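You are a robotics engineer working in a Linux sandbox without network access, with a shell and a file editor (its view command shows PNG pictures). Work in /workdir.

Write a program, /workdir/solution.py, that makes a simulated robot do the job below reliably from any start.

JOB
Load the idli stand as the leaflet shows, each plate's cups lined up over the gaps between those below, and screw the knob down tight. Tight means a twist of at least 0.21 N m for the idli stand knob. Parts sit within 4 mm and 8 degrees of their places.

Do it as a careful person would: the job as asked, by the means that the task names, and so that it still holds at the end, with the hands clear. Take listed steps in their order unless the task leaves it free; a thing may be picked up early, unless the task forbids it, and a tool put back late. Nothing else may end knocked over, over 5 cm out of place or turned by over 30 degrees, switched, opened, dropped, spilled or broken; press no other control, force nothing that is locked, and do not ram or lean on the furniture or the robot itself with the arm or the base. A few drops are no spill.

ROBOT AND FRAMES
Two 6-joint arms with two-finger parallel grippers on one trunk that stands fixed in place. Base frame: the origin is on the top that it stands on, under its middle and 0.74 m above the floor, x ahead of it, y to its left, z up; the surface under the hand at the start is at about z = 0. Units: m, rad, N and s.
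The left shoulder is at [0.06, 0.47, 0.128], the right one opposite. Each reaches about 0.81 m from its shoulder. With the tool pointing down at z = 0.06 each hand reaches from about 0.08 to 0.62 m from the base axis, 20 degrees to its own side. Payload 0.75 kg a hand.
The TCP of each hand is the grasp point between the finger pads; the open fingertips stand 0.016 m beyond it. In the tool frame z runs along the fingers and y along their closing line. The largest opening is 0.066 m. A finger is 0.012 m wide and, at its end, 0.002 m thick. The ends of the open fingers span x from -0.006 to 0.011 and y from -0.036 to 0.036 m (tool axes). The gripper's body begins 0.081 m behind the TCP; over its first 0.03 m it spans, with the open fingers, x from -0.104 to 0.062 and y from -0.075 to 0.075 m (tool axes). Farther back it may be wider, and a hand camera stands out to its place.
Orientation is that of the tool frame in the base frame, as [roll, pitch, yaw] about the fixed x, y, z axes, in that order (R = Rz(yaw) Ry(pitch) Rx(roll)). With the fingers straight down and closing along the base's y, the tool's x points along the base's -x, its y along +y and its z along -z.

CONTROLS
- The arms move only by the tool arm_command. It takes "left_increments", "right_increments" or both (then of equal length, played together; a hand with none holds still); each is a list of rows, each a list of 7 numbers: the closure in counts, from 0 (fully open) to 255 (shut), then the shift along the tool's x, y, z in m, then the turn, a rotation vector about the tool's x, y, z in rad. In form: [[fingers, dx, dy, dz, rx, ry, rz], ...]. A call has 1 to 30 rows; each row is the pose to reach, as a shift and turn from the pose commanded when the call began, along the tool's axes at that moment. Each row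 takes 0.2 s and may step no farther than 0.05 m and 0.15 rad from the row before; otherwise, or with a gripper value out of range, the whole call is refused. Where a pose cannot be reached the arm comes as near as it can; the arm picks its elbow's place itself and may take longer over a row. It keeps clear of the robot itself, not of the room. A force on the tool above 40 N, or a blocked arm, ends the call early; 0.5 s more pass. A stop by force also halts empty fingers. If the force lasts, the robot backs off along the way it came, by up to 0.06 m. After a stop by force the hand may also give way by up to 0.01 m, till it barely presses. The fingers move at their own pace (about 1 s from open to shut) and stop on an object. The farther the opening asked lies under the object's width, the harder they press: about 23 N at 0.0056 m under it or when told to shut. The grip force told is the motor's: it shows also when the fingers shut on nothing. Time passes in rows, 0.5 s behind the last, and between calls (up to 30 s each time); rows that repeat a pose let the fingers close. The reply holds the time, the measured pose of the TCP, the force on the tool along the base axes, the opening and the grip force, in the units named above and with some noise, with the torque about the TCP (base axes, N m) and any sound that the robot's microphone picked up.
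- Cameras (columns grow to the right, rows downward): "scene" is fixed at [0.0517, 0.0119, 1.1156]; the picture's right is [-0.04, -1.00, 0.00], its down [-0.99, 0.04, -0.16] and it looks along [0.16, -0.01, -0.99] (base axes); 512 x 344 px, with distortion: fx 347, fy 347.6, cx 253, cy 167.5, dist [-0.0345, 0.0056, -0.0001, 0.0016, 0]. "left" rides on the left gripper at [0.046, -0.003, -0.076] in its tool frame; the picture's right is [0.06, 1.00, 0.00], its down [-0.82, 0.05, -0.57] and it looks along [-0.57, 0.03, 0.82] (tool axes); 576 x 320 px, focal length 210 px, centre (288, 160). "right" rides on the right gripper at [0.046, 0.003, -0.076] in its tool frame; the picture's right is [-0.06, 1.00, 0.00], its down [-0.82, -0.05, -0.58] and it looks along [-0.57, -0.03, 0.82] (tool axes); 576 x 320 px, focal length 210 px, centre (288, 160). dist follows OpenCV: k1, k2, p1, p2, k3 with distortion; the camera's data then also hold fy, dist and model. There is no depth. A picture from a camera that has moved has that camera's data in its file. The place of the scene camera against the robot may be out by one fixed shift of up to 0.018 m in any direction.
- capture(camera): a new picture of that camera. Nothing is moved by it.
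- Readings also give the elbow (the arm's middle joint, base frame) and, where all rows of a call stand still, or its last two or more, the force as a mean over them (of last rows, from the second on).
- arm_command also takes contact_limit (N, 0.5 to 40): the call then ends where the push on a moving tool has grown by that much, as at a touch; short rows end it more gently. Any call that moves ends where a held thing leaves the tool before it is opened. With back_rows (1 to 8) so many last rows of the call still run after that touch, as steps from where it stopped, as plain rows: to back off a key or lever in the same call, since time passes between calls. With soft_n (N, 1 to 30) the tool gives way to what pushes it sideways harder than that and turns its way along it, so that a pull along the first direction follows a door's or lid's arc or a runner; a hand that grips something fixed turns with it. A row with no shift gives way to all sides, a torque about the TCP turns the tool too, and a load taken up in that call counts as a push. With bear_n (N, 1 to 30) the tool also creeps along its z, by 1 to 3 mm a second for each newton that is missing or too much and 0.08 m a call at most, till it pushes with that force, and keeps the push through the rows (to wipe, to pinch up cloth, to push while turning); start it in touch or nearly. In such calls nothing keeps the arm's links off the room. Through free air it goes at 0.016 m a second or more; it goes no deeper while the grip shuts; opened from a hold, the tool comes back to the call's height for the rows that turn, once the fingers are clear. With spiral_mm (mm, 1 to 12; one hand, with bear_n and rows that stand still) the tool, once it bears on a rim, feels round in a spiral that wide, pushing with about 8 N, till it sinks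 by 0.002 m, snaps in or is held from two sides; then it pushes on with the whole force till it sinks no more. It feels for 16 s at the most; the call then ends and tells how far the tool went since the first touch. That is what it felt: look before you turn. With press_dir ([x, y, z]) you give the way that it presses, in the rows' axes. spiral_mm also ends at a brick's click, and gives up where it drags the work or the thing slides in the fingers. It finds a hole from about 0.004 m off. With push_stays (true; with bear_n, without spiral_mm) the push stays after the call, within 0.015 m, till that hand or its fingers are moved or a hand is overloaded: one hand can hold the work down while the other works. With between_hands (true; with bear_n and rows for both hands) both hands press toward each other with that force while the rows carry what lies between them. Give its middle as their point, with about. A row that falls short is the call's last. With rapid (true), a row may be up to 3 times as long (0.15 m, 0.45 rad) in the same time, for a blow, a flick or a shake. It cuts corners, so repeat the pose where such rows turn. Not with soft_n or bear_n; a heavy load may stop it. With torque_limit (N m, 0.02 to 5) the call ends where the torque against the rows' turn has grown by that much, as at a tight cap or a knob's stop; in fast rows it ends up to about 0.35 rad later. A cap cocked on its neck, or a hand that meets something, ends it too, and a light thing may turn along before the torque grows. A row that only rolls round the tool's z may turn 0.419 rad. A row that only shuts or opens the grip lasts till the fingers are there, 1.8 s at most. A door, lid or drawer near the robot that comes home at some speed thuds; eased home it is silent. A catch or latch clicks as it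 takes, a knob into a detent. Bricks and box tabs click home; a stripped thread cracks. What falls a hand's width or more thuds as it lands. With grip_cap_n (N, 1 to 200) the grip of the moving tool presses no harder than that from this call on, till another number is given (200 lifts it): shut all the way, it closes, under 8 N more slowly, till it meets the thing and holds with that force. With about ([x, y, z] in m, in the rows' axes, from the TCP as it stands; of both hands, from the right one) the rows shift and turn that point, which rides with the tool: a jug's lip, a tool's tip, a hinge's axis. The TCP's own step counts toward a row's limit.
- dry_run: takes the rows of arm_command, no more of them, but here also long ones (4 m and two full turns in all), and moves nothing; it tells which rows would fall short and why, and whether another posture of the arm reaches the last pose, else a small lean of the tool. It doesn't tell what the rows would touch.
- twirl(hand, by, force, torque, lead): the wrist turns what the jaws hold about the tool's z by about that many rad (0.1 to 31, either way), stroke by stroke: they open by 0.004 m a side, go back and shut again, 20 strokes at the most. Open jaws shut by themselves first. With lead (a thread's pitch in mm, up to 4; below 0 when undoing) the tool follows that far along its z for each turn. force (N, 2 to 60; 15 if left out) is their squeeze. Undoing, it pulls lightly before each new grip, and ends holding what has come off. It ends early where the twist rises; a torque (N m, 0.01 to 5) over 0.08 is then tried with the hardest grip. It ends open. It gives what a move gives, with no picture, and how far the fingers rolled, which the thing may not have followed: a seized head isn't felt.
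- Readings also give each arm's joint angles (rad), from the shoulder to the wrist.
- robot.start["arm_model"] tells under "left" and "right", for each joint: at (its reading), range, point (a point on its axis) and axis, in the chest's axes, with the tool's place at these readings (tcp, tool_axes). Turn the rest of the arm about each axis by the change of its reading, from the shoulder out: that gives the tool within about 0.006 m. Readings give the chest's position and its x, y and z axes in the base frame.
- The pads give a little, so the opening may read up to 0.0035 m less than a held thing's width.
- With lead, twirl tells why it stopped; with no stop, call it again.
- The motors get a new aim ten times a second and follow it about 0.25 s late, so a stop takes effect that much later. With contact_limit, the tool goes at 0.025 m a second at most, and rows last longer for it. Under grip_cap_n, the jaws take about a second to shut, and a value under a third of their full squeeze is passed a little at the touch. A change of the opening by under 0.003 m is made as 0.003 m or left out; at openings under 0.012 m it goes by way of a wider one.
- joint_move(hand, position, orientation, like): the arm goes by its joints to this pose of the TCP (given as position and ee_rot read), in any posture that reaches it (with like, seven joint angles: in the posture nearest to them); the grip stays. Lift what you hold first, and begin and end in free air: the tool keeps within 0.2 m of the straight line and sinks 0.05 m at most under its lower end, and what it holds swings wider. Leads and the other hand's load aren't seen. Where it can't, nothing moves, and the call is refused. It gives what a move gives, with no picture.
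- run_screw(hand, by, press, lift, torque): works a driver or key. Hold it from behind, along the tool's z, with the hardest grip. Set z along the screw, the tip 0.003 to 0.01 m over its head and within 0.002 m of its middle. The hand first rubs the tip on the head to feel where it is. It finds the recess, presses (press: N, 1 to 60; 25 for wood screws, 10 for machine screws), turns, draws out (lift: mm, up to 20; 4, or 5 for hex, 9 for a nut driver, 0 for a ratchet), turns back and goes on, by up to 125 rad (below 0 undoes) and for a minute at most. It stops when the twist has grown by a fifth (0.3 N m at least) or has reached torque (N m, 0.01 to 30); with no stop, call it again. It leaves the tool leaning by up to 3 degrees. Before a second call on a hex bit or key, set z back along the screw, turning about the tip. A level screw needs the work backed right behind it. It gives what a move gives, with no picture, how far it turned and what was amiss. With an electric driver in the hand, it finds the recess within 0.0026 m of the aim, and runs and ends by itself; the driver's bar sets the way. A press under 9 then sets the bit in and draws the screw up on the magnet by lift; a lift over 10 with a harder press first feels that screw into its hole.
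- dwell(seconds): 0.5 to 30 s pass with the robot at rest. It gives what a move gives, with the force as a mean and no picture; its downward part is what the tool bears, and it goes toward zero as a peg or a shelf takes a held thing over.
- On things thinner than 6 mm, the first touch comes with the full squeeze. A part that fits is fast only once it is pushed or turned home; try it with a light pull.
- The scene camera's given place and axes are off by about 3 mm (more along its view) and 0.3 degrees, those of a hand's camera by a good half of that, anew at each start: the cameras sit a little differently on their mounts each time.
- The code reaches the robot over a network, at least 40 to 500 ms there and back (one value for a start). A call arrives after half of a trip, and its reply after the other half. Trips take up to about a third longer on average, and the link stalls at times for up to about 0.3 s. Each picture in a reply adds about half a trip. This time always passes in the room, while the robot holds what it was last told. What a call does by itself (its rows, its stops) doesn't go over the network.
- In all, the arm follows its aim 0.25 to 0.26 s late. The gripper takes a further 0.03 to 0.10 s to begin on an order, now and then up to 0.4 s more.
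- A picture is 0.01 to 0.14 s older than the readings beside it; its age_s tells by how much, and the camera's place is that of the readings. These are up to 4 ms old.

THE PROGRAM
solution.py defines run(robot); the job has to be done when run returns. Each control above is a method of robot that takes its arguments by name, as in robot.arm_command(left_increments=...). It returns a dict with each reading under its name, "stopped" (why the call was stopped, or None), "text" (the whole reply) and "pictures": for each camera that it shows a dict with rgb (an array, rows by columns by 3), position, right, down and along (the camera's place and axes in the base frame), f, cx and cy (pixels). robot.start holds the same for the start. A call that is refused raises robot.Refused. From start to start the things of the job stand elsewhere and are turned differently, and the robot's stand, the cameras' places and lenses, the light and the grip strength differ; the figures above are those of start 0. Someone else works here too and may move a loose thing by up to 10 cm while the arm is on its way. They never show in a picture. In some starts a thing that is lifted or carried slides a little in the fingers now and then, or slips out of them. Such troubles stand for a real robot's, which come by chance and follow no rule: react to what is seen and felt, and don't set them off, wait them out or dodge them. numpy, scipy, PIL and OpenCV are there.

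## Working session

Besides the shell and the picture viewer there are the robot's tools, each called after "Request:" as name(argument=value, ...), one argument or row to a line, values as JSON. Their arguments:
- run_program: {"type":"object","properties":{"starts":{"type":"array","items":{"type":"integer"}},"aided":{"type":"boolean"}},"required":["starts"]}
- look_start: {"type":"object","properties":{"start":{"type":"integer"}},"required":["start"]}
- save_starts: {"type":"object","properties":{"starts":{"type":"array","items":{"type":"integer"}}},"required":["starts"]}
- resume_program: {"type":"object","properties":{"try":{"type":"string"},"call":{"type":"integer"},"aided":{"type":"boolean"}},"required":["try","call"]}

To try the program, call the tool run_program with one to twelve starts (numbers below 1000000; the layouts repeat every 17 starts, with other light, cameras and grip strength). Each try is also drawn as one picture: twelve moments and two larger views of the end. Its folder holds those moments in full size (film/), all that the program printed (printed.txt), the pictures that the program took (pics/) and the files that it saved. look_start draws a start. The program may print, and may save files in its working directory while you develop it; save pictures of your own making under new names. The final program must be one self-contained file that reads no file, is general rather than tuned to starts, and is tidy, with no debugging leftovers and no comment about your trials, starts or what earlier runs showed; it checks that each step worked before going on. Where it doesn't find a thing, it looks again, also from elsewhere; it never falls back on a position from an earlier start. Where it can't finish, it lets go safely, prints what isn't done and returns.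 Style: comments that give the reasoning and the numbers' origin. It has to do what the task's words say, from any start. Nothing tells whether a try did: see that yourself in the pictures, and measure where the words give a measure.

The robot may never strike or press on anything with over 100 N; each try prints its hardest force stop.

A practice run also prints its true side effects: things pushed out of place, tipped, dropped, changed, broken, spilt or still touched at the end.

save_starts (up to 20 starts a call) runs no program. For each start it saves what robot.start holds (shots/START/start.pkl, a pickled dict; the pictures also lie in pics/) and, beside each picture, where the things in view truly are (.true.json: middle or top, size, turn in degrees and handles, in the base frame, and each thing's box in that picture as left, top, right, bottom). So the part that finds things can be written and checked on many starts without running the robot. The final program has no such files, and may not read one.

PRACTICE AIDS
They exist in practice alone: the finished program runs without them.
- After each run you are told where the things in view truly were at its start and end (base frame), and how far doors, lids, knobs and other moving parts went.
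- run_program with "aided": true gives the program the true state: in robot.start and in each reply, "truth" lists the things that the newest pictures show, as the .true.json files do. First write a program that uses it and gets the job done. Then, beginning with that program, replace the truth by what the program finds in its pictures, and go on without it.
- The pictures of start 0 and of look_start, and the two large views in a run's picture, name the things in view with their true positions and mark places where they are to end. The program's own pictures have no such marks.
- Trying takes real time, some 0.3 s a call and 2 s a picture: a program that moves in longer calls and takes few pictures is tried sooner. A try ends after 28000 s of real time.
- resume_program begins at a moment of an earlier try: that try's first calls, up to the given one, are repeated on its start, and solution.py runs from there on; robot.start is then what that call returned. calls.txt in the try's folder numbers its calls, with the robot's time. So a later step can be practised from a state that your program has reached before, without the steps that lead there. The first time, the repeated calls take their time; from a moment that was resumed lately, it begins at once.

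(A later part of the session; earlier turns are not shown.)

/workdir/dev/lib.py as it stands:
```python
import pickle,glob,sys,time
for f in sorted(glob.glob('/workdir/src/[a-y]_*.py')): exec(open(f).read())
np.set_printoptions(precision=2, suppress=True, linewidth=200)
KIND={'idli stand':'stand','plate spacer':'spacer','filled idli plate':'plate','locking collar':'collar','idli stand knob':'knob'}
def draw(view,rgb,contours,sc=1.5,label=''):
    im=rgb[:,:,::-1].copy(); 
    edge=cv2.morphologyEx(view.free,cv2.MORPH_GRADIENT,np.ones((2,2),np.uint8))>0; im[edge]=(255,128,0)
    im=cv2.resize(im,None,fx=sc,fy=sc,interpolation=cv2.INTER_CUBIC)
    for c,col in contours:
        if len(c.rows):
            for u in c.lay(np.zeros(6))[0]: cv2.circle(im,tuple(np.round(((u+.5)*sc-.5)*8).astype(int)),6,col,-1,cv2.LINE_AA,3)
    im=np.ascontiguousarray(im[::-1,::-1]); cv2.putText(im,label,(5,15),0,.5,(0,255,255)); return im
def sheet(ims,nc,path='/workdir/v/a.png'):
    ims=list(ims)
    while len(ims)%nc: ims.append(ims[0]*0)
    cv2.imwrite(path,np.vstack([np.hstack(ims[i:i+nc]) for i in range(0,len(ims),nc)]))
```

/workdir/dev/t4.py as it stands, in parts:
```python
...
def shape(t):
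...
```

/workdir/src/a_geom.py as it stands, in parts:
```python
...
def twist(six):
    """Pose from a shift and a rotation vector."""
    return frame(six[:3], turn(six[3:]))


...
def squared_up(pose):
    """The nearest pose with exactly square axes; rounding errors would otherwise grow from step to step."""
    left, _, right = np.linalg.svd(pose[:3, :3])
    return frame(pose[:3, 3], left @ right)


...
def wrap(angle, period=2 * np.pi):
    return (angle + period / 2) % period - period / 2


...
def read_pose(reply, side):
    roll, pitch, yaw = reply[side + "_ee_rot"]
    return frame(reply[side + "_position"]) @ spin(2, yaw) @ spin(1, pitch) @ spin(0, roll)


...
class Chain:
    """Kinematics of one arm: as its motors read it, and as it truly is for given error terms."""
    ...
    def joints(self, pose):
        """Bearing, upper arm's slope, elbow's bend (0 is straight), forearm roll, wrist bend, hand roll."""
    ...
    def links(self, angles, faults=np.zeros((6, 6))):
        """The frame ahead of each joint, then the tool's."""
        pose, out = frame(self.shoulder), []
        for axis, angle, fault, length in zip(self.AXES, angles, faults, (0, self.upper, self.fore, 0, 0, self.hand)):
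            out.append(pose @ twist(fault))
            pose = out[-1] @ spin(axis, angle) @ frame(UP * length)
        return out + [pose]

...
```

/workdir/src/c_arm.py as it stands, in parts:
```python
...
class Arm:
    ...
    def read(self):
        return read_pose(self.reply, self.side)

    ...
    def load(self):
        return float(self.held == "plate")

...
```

View /workdir/runs/013_start16/film.png

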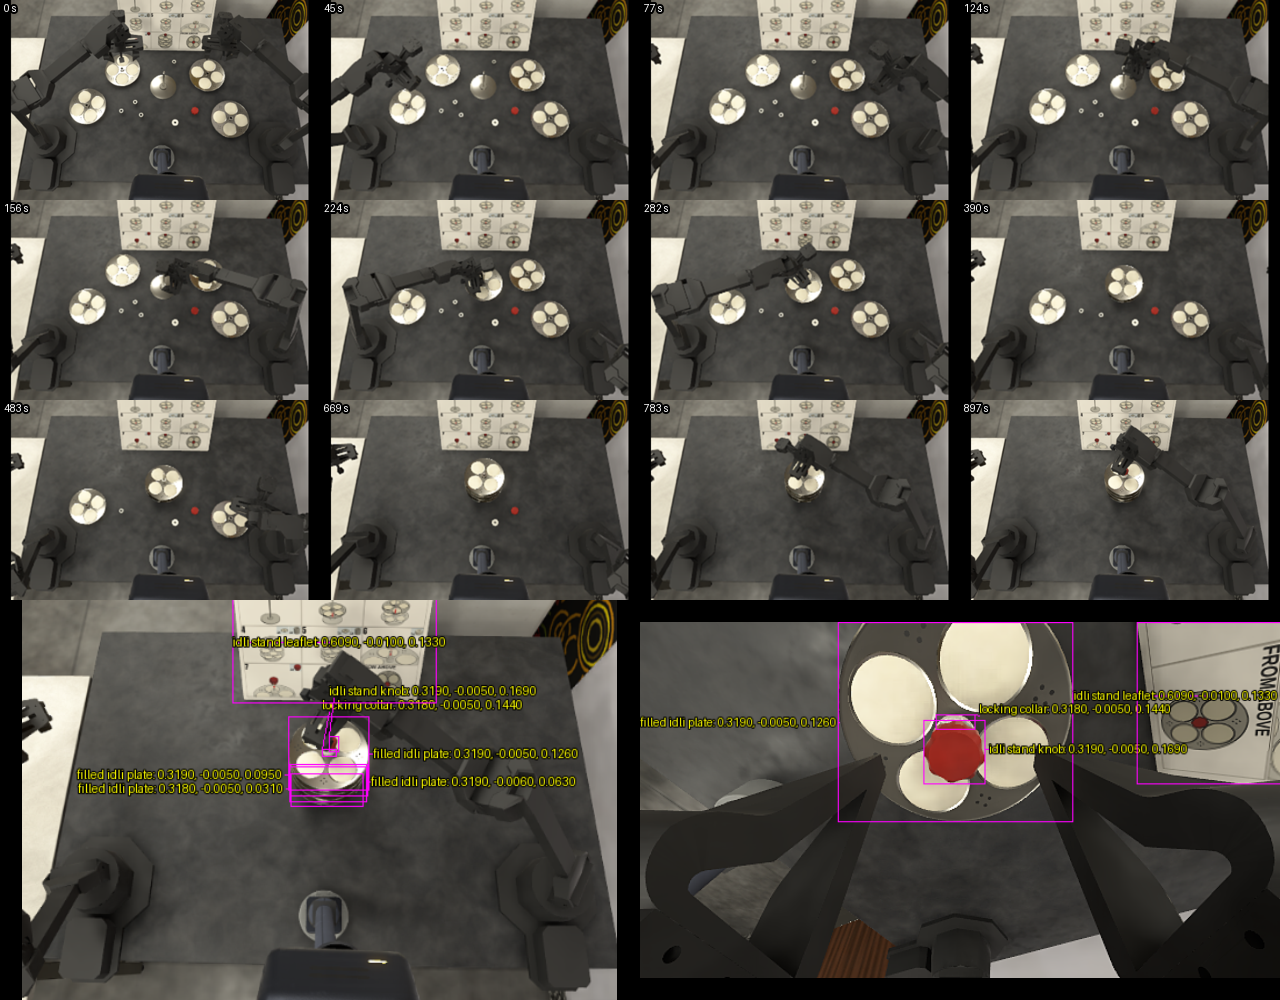

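```bash
cd /workdir; cat runs/013_start16/printed.txt | cut -c1-400 | head -5; ls runs/013_start16/pics | tail -4; python - <<'E'
import pickle
S=pickle.load(open('/workdir/shots/16/start.pkl','rb'))
m=S['arm_model']['right']
for k,v in m.items(): print(k,v)
print(S['text'])
E
```

```text
['stopped', 'text', 'time', 'left_position', 'left_ee_rot', 'left_contact_force', 'left_mean force', 'left_ft_torque', 'left_width', 'left_finger_force', 'left_joint angles', 'left_elbow', 'right_position', 'right_ee_rot', 'right_contact_force', 'right_mean force', 'right_ft_torque', 'right_width', 'right_finger_force', 'right_joint angles', 'right_elbow', "right joints allow a turn about the tool
down 778.2 [0.3231, -0.01, 0.1791] [15.8, 30.3, 8.4] [-0.38, 0.31, -0.01] 0.0311 -0.037 None stand [0.319, -0.005] 0.0 y-99.0 t0 | plate [0.318, -0.005] 0.113 y-144.0 t0 | collar [0.319, -0.005] 0.14 y17.0 t0 | knob [0.32, -0.004] 0.164 y66.0 t0
down 779.4 [0.3227, -0.0108, 0.1758] [17.9, 31.9, 9.2] [-0.38, 0.33, -0.05] 0.0311 -0.037 None stand [0.319, -0.005] 0.0 y-99.0 t0 | plate [0.318, -0.005] 0.113 y-144.0 t0 | collar [0.319, -0.005] 0.14 y17.0 t0 | knob [0.319, -0.005] 0.161 y66.0 t0
down 780.5 [0.3231, -0.0107, 0.1748] [17.6, 32.4, 9.0] [-0.38, 0.27, -0.03] 0.0311 -0.037 None stand [0.319, -0.005] 0.0 y-99.0 t0 | plate [0.318, -0.005] 0.113 y-144.0 t0 | collar [0.319, -0.005] 0.14 y17.0 t0 | knob [0.319, -0.005] 0.16 y66.0 t0
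down 781.7 [0.3231, -0.0104, 0.1725] [17.7, 32.6, 8.2] [-0.38, 0.27, 0.02] 0.0311 -0.037 None stand [0.319, -0.005] 0.0 y-99.0 t0 | plate [0.318, -0.005] 0.113 y-144.0 t0 | collar [0.319, -0.005] 0.14 y17.0 t0 | knob [0.319, -0.005] 0.157 y66.0 t0
550_right.json
550_right.png
553_right.json
553_right.png
at [0.71349, 0.14818, 0.0, 1.42401, 0.00052, 1.57882, 0.71175]
range [[-3.05433, 3.05433], [-1.81514, 1.22173], [0.0, 0.0], [0.03491, 3.10669], [-3.05433, 3.05433], [-1.8326, 2.19911], [-3.05433, 3.05433]]
point [[0.06, -0.47, -0.048], [0.06, -0.47, 0.0], [0.06, -0.47, 0.0], [0.138, -0.4025, 0.2879], [0.2893, -0.2716, 0.2876], [0.3649, -0.2061, 0.2875], [0.3641, -0.2067, 0.1828]]
axis [[0.0, 0.0, 1.0], [-0.6545, 0.7561, 0.0], [0.0, 0.0, 0.0], [-0.6545, 0.7561, 0.0], [0.7561, 0.6545, -0.0015], [-0.6545, 0.7561, 0.0004], [-0.0075, -0.0059, -1.0]]
slides [False, False, False, False, False, False, False]
tcp [0.3635, -0.2073, 0.0878]
tool_axes [[-1.0, -0.001, 0.0067], [-0.001, 1.0, -0.0059], [-0.0067, -0.0059, -1.0]]
time: 0.0
left_position: [0.3228, 0.1466, 0.2662]
left_ee_rot: [3.133, -0.007, -3.142]
left_contact_force: [0.3, -0.2, -0.8]
left_ft_torque: [-0.03, 0.01, 0.01]
left_width: 0.0661
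left_finger_force: 0.2
left_joint angles: [0.888, 0.225, 0.0, 1.15, 0.0, 1.778, 0.888]
left_elbow: [0.1391, 0.3732, 0.407]
right_position: [0.3634, -0.2074, 0.2158]
right_ee_rot: [-3.136, -0.007, 3.141]
right_contact_force: [0.0, -0.1, -0.5]
right_ft_torque: [-0.01, 0.0, 0.03]
right_width: 0.0661
right_finger_force: 0.0
right_joint angles: [0.714, 0.148, 0.0, 1.424, 0.0, 1.58, 0.712]
right_elbow: [0.1381, -0.4018, 0.4159]
chest position: [0.0001, -0.0001, 0.128]
chest axes: [[1.0, -0.0002, 0.0], [0.0002, 1.0, 0.0], [0.0, 0.0, 1.0]]
```

```bash
cd /workdir; cat > solution.py <<'E'
import numpy as np
def run(robot):
    f=open('trace.txt','w')
    def show(tag,r):
        T=r.get('truth',[])
        s=' | '.join(f"{t['name'].split()[-1]} {t['foot_top_z'][0]} y{t['yaw']}" for t in T if t['name'] in('idli stand','idli stand knob','locking collar') or (t['name']=='filled idli plate' and t['centre'][2]>.12))
        print(tag,r['time'],r['right_position'],r['right_contact_force'],r['right_ft_torque'],r['right_width'],r['right_joint angles'][-1],r['stopped'],s,[l for l in r['text'].split('\n') if not l.startswith(('left','right','chest','time'))],file=f,flush=True)
        return r
    def cmd(tag,rows,**k): return show(tag,robot.arm_command(right_increments=rows,**k))
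    n=7
    cmd('wind',[[255,0,0,0,0,0,-0.4*(k+1)] for k in range(6)]+[[255,0,0,0,0,0,-2.4]]*2)
    for k in range(5): cmd('down',[[255,0,0,0.0015,0,0,0]]*3)
    for s in range(12):
        for h in range(2):
            r=cmd('fwd',[[255,0,0,0,0,0,0.3*(k+1)] for k in range(8)]+[[255,0,0,0,0,0,2.4]]*2,torque_limit=0.3)
            if r['stopped']: break
        if r['stopped']: break
        cmd('back',[[80,0,0,0,0,0,0]]*2+[[80,0,0,0,0,0,-0.4*(k+1)] for k in range(12)]+[[80,0,0,0,0,0,-4.8]]*2+[[255,0,0,0,0,0,-4.8]]*3)
    show('dwell',robot.dwell(seconds=1))
    robot.capture(camera='right')
    cmd('open',[[0,0,0,-0.008,0,0,0]]*4)
    cmd('up',[[0,0,0,-0.03,0,0,0]]*3)
    robot.capture(camera='right')
E
```

```text
(no output)
```

Request:
resume_program(
  try="runs/012_start16",
  call=490,
  aided=true,
)

```text
start 16: the program ran to its end; ended at 792 s after 12 calls; force stops 1, the hardest at 40 N; side effects: none; picture: runs/014_start16/film.png
truly, at the start (base frame, m): idli stand middle [0.322, -0.003, 0.081], turned -99.0 degrees; plate spacer middle [0.242, 0.121, 0.009], turned 31.0 degrees; filled idli plate middle [0.4, 0.189, 0.014], turned -87.0 degrees; plate spacer middle [0.2, 0.18, 0.009], turned 110.0 degrees; filled idli plate middle [0.382, -0.206, 0.014], turned -106.0 degrees; plate spacer middle [0.445, -0.053, 0.009], turned 11.0 degrees; filled idli plate middle [0.22, 0.333, 0.014], turned -67.0 degrees; plate spacer middle [0.183, 0.092, 0.009], turned -110.0 degrees; filled idli plate middle [0.173, -0.296, 0.014], turned -98.0 degrees; locking collar middle [0.154, -0.057, 0.005], turned 0.0 degrees; idli stand knob middle [0.205, -0.143, 0.013], turned -94.0 degrees; idli stand leaflet middle [0.609, -0.01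, 0.133], turned -90.0 degrees
truly, at the end (base frame, m): filled idli plate middle [0.318, -0.006, 0.031], turned -103.0 degrees; filled idli plate middle [0.318, -0.007, 0.063], turned -58.0 degrees; filled idli plate middle [0.318, -0.007, 0.126], turned -148.0 degrees; filled idli plate middle [0.318, -0.007, 0.095], turned -13.0 degrees; locking collar middle [0.318, -0.006, 0.144], turned 12.0 degrees; idli stand knob middle [0.319, -0.006, 0.169], turned 77.0 degrees; idli stand leaflet middle [0.609, -0.01, 0.133], turned -90.0 degrees; pan support middle [0.125, 0.8, 0.032], turned -86.0 degrees
```

```bash
cd /workdir; cat runs/014_start16/trace.txt | cut -c1-330
```

```text
wind 779.2 [0.3232, -0.0102, 0.1803] [-1.4, -4.8, -9.0] [0.41, -0.18, 0.0] 0.0311 -2.435 None plate 0.113 y-144.0 | collar 0.14 y17.0 | knob 0.165 y-157.0 []
down 780.4 [0.3232, -0.0103, 0.1807] [10.8, 18.5, 3.9] [-0.19, 0.25, -0.04] 0.0311 -2.435 None plate 0.113 y-144.0 | collar 0.14 y17.0 | knob 0.166 y-157.0 []
down 781.5 [0.3231, -0.0104, 0.178] [17.4, 29.7, 9.8] [-0.35, 0.28, -0.05] 0.0311 -2.435 None plate 0.113 y-144.0 | collar 0.14 y17.0 | knob 0.163 y-157.0 []
down 782.7 [0.3232, -0.0103, 0.1758] [17.0, 30.8, 8.8] [-0.37, 0.25, -0.02] 0.0311 -2.435 None plate 0.113 y-144.0 | collar 0.14 y17.0 | knob 0.161 y-157.0 []
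down 783.9 [0.3232, -0.0101, 0.1749] [15.9, 29.9, 7.8] [-0.38, 0.27, -0.04] 0.0311 -2.435 None plate 0.113 y-144.0 | collar 0.14 y17.0 | knob 0.16 y-157.0 []
down 785.1 [0.3234, -0.01, 0.174] [16.0, 30.2, 9.1] [-0.36, 0.27, -0.04] 0.0311 -2.435 None plate 0.113 y-144.0 | collar 0.14 y17.0 | knob 0.159 y-157.0 []
fwd 787.5 [0.3226, -0.0122, 0.1713] [2.0, 4.0, 1.1] [-0.25, -0.07, -0.1] 0.0311 -0.216 stopped in row 10 (right hand): the force on the tool passed its limit at 40 N (the readings are from after the stop); the commanded pose is now the measured one plate 0.113 y-148.0 | collar 0.14 y12.0 | knob 0.156 y77.0 ['stops so far: 1, the
dwell 789.1 [0.3226, -0.0122, 0.1713] [2.3, 4.2, 2.2] [-0.18, -0.09, -0.11] 0.0311 -0.218 None plate 0.113 y-148.0 | collar 0.14 y12.0 | knob 0.156 y77.0 ['stops so far: 1, the hardest at 40 N']
open 790.5 [0.3224, -0.0124, 0.1836] [-14.4, -25.4, -11.1] [0.39, -0.23, 0.01] 0.0661 -0.218 None plate 0.113 y-148.0 | collar 0.14 y12.0 | knob 0.156 y77.0 ['stops so far: 1, the hardest at 40 N']
up 791.7 [0.3193, -0.0121, 0.2153] [-3.6, -7.1, -1.5] [0.44, -0.12, -0.01] 0.0661 -0.223 None plate 0.113 y-148.0 | collar 0.14 y12.0 | knob 0.156 y77.0 ['stops so far: 1, the hardest at 40 N']
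```

```bash
cd /workdir; cat > dev/kp.py <<'E'
exec(open('/workdir/dev/lib.py').read())
R=pickle.load(open(f'/workdir/runs/{sys.argv[1]}/rec.pkl','rb')); S=R[0][2]
for side in('left','right'):
    ch=Chain(S,side); aim=None; X=[];Y=[];G=[]
    print(ch.upper,ch.fore,ch.hand,ch.shoulder)
    for name,kw,o in R[1:]:
        if isinstance(o,str): continue
        if name=='joint_move' and kw['hand']==side: aim=read_pose({side+'_position':kw['position'],side+'_ee_rot':kw['orientation']},side)
        if name=='arm_command' and side+'_increments' in kw:
            r=kw[side+'_increments'][-1]; aim=squared_up(aim@twist(np.array(r[1:])))
            rd=read_pose(o,side); q=ch.joints(rd); Ls=ch.links(q)
            F=np.array(o.get(side+'_mean force',o[side+'_contact_force'])); T=np.array(o[side+'_ft_torque'])
            tau=[l[:3,a]@(np.cross(rd[:3,3]-l[:3,3],F)+T) for l,a in zip(Ls,ch.AXES)]
            X.append(wrap(ch.joints(aim)-q)); Y.append(tau); G.append([np.hypot(*(rd[:3,3]-0.1*rd[:3,2]-ch.shoulder)[:2]),np.sin(q[1]),np.sin(q[1]+q[2])])
    X,Y,G=map(np.array,(X,Y,G))
    for j in range(6):
        A=np.column_stack([X[:,j],np.ones(len(X))]+([G] if j in(1,2) else []))
        c,*_=np.linalg.lstsq(A,Y[:,j],rcond=None)
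        print(side,j,c,'res %.3f'%np.std(A@c-Y[:,j]),'tau pct',np.percentile(Y[:,j],[3,25,75,97]),'lag pct',np.percentile(X[:,j],[3,25,75,97])*1e3)
E
python dev/kp.py 012_start16; cat dev/t11.py; python dev/t11.py
```

```text
0.3058622075379696 0.30001794946302796 0.19971326946399928 [0.06 0.47 0.13]
left 0 [-86.48   0.03] res 0.434 tau pct [-0.56 -0.11  0.67  1.34] lag pct [-9.09 -5.84 -0.53  3.94]
left 1 [-120.69    0.01  -20.08    4.66    4.95] res 1.431 tau pct [-3.28 -2.61  0.69  4.24] lag pct [-40.26 -27.91  -1.84   6.48]
left 2 [-321.72   -0.58  -11.89    4.33    2.31] res 1.409 tau pct [-4.5  -2.91  0.56  4.99] lag pct [-19.22  -6.29   2.27   7.02]
left 3 [0.22 0.08] res 0.292 tau pct [-0.46 -0.08  0.26  0.65] lag pct [-12.99  -4.58   2.92   7.72]
left 4 [65.61 -0.22] res 1.242 tau pct [-2.74 -0.92  0.1   2.69] lag pct [-15.16  -7.27   0.62   7.71]
left 5 [2.9  0.01] res 0.056 tau pct [-0.09 -0.03  0.05  0.12] lag pct [-14.5   -5.28   2.07   9.84]
0.3058212876828557 0.3000945351051898 0.19970851258772118 [ 0.06 -0.47  0.13]
right 0 [-56.59   0.02] res 0.383 tau pct [-1.06 -0.22  0.23  0.58] lag pct [-4.96 -0.71  3.32  6.67]
right 1 [-91.03  -0.67  -9.59   1.16   2.55] res 1.682 tau pct [-3.29 -2.49  0.82  4.51] lag pct [-46.09 -33.7   -0.63   4.61]
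right 2 [-353.73    0.1    -6.72    1.85   -0.68] res 1.917 tau pct [-4.89 -3.06  0.52  5.95] lag pct [-17.16  -7.83   0.39   5.96]
right 3 [4.67 0.03] res 0.273 tau pct [-0.44 -0.13  0.18  0.57] lag pct [-8.37 -2.45  2.94  6.89]
right 4 [77.33 -0.39] res 1.675 tau pct [-3.15 -1.35  0.12  3.36] lag pct [-12.23  -5.59   1.09   9.65]
right 5 [ 1.65 -0.01] res 0.047 tau pct [-0.09 -0.05  0.02  0.08] lag pct [-7.38 -2.33  4.48 12.16]
exec(open('dev/lib.py').read())
import json
for s in range(17):
    T={}
    for f in glob.glob(f'shots/{s}/pics/*.true.json'):
        d=json.load(open(f)); d=d['things'] if isinstance(d,dict) else d
        for t in d: T[(t['name'],tuple(t.get('centre',t.get('middle',[0]))))]=t
    st=[np.array(k[1][:2]) for k in T if k[0]=='idli stand'][0]
    def ds(n): return np.array(sorted(np.linalg.norm(np.array(k[1][:2])-st) for k in T if k[0]==n))*1e3
    sh=min(np.linalg.norm(st-[.06,y]) for y in(.47,-.47))
    lf=[T[k] for k in T if 'leaflet' in k[0]]
    small=[np.array(k[1][:2]) for k in T if k[0] in('plate spacer','locking collar','idli stand knob')]
    print(s,st,'sh %.3f'%sh,'P',ds('filled idli plate').round(),'S',ds('plate spacer').round(),'C',ds('locking collar').round(),'K',ds('idli stand knob').round(),'pole %.3f'%min(np.linalg.norm(p) for p in small),'maxx %.3f'%max(p[0] for p in small),[(l['centre'][:2],l['size'][1],l['yaw']) for l in lf], set(k[0] for k in T)-set(KIND)-{'idli stand leaflet'})
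st=pickle.load(open('shots/0/start.pkl','rb'))
for s in('left','right'): print(Chain(st,s).joints(read_pose(st,s)),st[s+'_joint angles'])
0 [0.31 0.04] sh 0.495 P [191. 194. 374. 438.] S [122. 158. 185. 208.] C [115.] K [167.] pole 0.150 maxx 0.467 [([0.61, 0.047], 0.193, -91.0)] set()
1 [ 0.3  -0.01] sh 0.521 P [203. 209. 368. 385.] S [134. 139. 182. 224.] C [183.] K [103.] pole 0.095 maxx 0.420 [([0.615, 0.086], 0.193, -91.0)] set()
2 [ 0.31 -0.01] sh 0.524 P [208. 217. 432. 445.] S [ 97. 116. 200. 206.] C [131.] K [142.] pole 0.116 maxx 0.265 [([0.609, -0.01], 0.193, -90.0)] set()
3 [ 0.26 -0.07] sh 0.449 P [195. 220. 394. 444.] S [135. 188. 211. 227.] C [162.] K [163.] pole 0.081 maxx 0.214 [([0.568, -0.072], 0.193, -90.0)] set()
4 [0.34 0.05] sh 0.505 P [188. 214. 389. 446.] S [111. 171. 174. 224.] C [225.] K [172.] pole 0.117 maxx 0.279 [([0.616, 0.034], 0.193, -91.0)] set()
5 [0.25 0.03] sh 0.475 P [209. 260. 280. 355.] S [105. 122. 179. 316.] C [175.] K [119.] pole 0.142 maxx 0.405 [([0.568, 0.015], 0.193, -89.0)] set()
6 [ 0.31 -0.01] sh 0.527 P [202. 223. 419. 434.] S [137. 163. 239. 288.] C [146.] K [169.] pole 0.148 maxx 0.466 [([0.616, -0.022], 0.193, -90.0)] set()
7 [ 0.32 -0.01] sh 0.530 P [195. 200. 420. 424.] S [146. 225. 238. 242.] C [131.] K [167.] pole 0.082 maxx 0.453 [([0.615, -0.016], 0.193, -91.0)] set()
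8 [ 0.34 -0.05] sh 0.502 P [197. 207. 381. 384.] S [129. 180. 247.] C [225.] K [118.] pole 0.120 maxx 0.246 [([0.609, -0.06], 0.193, -90.0)] set()
9 [0.37 0.02] sh 0.544 P [195. 204. 400. 436.] S [159. 181. 197.] C [135.] K [179.] pole 0.192 maxx 0.241 [([0.609, 0.033], 0.193, -89.0)] set()
10 [ 0.36 -0.01] sh 0.548 P [184. 190. 324. 362.] S [173. 224. 229. 303.] C [217.] K [170.] pole 0.178 maxx 0.252 [([0.615, -0.035], 0.193, -90.0)] set()
11 [ 0.31 -0.07] sh 0.476 P [186. 193. 330. 421.] S [146. 174. 217. 346.] C [186.] K [178.] pole 0.146 maxx 0.258 [([0.614, -0.048], 0.193, -91.0)] set()
12 [ 0.32 -0.06] sh 0.486 P [202. 213. 370. 388.] S [142. 170. 179. 372.] C [181.] K [147.] pole 0.161 maxx 0.392 [([0.609, -0.06], 0.193, -90.0)] set()
13 [ 0.31 -0.01] sh 0.524 P [176. 203. 386. 436.] S [107. 183. 240. 344.] C [154.] K [173.] pole 0.125 maxx 0.417 [([0.612, 0.013], 0.193, -89.0)] set()
14 [0.35 0.05] sh 0.511 P [173. 185. 377. 399.] S [144. 215. 215. 265.] C [235.] K [202.] pole 0.122 maxx 0.242 [([0.615, 0.022], 0.193, -90.0)] set()
15 [ 0.31 -0.  ] sh 0.532 P [214. 237. 312. 452.] S [105. 151. 260. 308.] C [161.] K [112.] pole 0.131 maxx 0.463 [([0.612, 0.009], 0.193, -90.0)] set()
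16 [ 0.32 -0.  ] sh 0.535 P [207. 212. 329. 351.] S [133. 148. 168. 220.] C [176.] K [182.] pole 0.164 maxx 0.445 [([0.609, -0.01], 0.193, -90.0)] set()
[-0.71  0.35  1.23  0.    1.58 -0.71] [0.714, 0.148, 0.0, 1.426, -0.002, 1.581, 0.71]
[1.07 0.61 0.66 0.   1.88 1.06] [1.066, 0.41, 0.0, 0.86, 0.002, 1.885, 1.063]
```

```bash
cd /workdir; cat > dev/ov.py <<'E'
import sys,glob,cv2,numpy as np
# ov.py RUN ncols n1 n2 lo-hi ...
run=glob.glob(f'/workdir/runs/{sys.argv[1]}*')[0]; nc=int(sys.argv[2]); W=set()
for a in sys.argv[3:]:
    p=list(map(int,a.split('-'))); W|=set(range(p[0],p[-1]+1))
fs=[f for f in sorted(glob.glob(f'{run}/ov/*.jpg')) if int(f[-8:-4]) in W]
ims=[cv2.imread(f) for f in fs]; sc=min(1,1600/nc/ims[0].shape[1])
ims=[cv2.resize(i,None,fx=sc,fy=sc,interpolation=cv2.INTER_AREA) for i in ims]
while len(ims)%nc: ims.append(ims[0]*0)
cv2.imwrite('/workdir/v/a.png',np.vstack([np.hstack(ims[i:i+nc]) for i in range(0,len(ims),nc)])); print(len(fs))
E
python dev/ov.py 012 2 85 185 188 377 460 463 473 487; grep " look" runs/012_start16/trace.txt | sed -e 's/dtool.*drel//' | tail -n +13 | cut -c1-120
```

```text
8
[42 104]  look r  [-0.02  0.28] seen sp missed 
[45 106]  look r  [-0.04 -0.08] seen sp missed 
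[52 114]  look r  [0. 0.] seen  missed 
[55 120]  look r  [0.15 0.43] seen sp sp st missed 
[58 124]  look r  [0.16 0.02] seen pl sp sp sp st missed 
[85 156]  look r  [0.46 0.69] seen pl st sp* missed 
[88 162]  look r  [0.27 0.06] seen pl pl sp sp st sp* missed 
[95 183]  look l  [-1.1  -0.13] seen pl pl sp missed 
[98 185]  look l  [ 0.04 -0.11] seen pl missed 
[105 193]  look l  [ 0.02 -0.04] seen sp missed 
[108 199]  look l  [0. 0.] seen  missed 
[111 203]  look l  [0. 0.] seen  missed 
[136 233]  look l  [0.69 0.38] seen pl co st missed pl*
[139 238]  look l  [-0.06  0.45] seen pl kn co st pl* missed 
[145 248]  look l  [ 0.06 -0.08] seen co sp sp sp missed 
[148 251]  look l  [ 0.21 -0.06] seen co sp sp sp missed 
[155 259]  look l  [-0.03  0.49] seen sp pl* missed 
[158 267]  look l  [ 0.12 -0.09] seen pl kn pl* missed 
[161 271]  look l  [-0.03 -0.01] seen pl pl st missed 
[185 300]  look l  [0.63 0.03] seen pl kn st pl* sp* missed 
[188 305]  look l  [-0.15  0.04] seen pl pl kn st pl* missed sp*
[196 328]  look r  [0.09 0.35] seen pl missed 
[199 330]  look r  [-0.08 -0.02] seen pl missed 
[206 338]  look r  [0. 0.] seen  missed 
[209 345]  look r  [0. 0.] seen  missed 
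[212 349]  look r  [0. 0.] seen  missed 
[234 375]  look r  [ 0.4  -0.84] seen sp sp st pl* missed 
[237 380]  look r  [ 0.06 -0.07] seen sp sp st pl* missed 
[245 404]  look l  [-0.11 -0.04] seen kn co sp missed 
[248 406]  look l  [-0.    0.13] seen co sp missed 
[255 414]  look l  [0. 0.] seen  missed 
[258 421]  look l  [-0.27  0.85] seen pl kn pl* missed 
[261 425]  look l  [-0.17 -0.25] seen pl kn st missed 
[288 457]  look l  [-0.44  0.57] seen kn st pl* missed sp*
[291 461]  look l  [0.06 0.07] seen pl kn st pl* missed sp*
[299 486]  look r  [ 0.18 -0.13] seen pl missed 
[302 488]  look r  [-0.02 -0.04] seen pl missed 
[309 496]  look r  [0. 0.] seen  missed 
[312 505]  look r  [0. 0.] seen  missed 
[315 509]  look r  [0. 0.] seen  missed 
[333 530]  look r  [ 1.14 -0.48] seen st pl* missed 
[336 534]  look r  [-0.25  0.01] seen sp st pl* missed 
[344 558]  look l  [-0.08  0.16] seen sp missed 
[348 562]  look l  [-0.31 -0.05] seen sp missed 
[355 569]  look l  [0. 0.] seen  missed 
[358 576]  look l  [-0.38  0.35] seen kn pl* missed 
[361 580]  look l  [-0.35 -0.14] seen kn st pl* missed 
[377 599]  look l  [-0.18  0.15] seen kn st pl* missed sp*
[380 603]  look l  [-0.04  0.09] seen kn st pl* missed sp*
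[386 615]  look l  [ 0.25 -0.24] seen pl missed 
[390 619]  look l  [ 0.02 -0.1 ] seen pl missed 
[397 627]  look l  [0. 0.] seen  missed 
[400 635]  look l  [0. 0.] seen  missed 
[403 639]  look l  [0. 0.] seen  missed 
[418 657]  look l  [0.35 0.34] seen st pl* missed 
[421 661]  look l  [-0.06  0.  ] seen kn pl* missed 
[429 685]  look r  [ 0.1  -0.01] seen kn co missed 
[432 688]  look r  [-0.09 -0.02] seen co missed kn
[439 696]  look r  [-0.01  0.02] seen kn missed 
[442 703]  look r  [ 0.03 -0.47] seen pl* missed 
[445 707]  look r  [0.01 0.01] seen pl* missed 
[460 725]  look r  [ 0.24 -0.46] seen pl* co* missed 
[463 728]  look r  [-0.06 -0.27] seen pl* co* missed 
[470 746]  look r  [-0.07  0.12] seen kn missed 
[473 748]  look r  [-0.02  0.1 ] seen kn missed 
[480 756]  look r  [0. 0.] seen  missed 
[484 770]  look r  [0. 0.] seen  missed 
[487 773]  look r  [-0.01  0.32] seen pl* missed 
```

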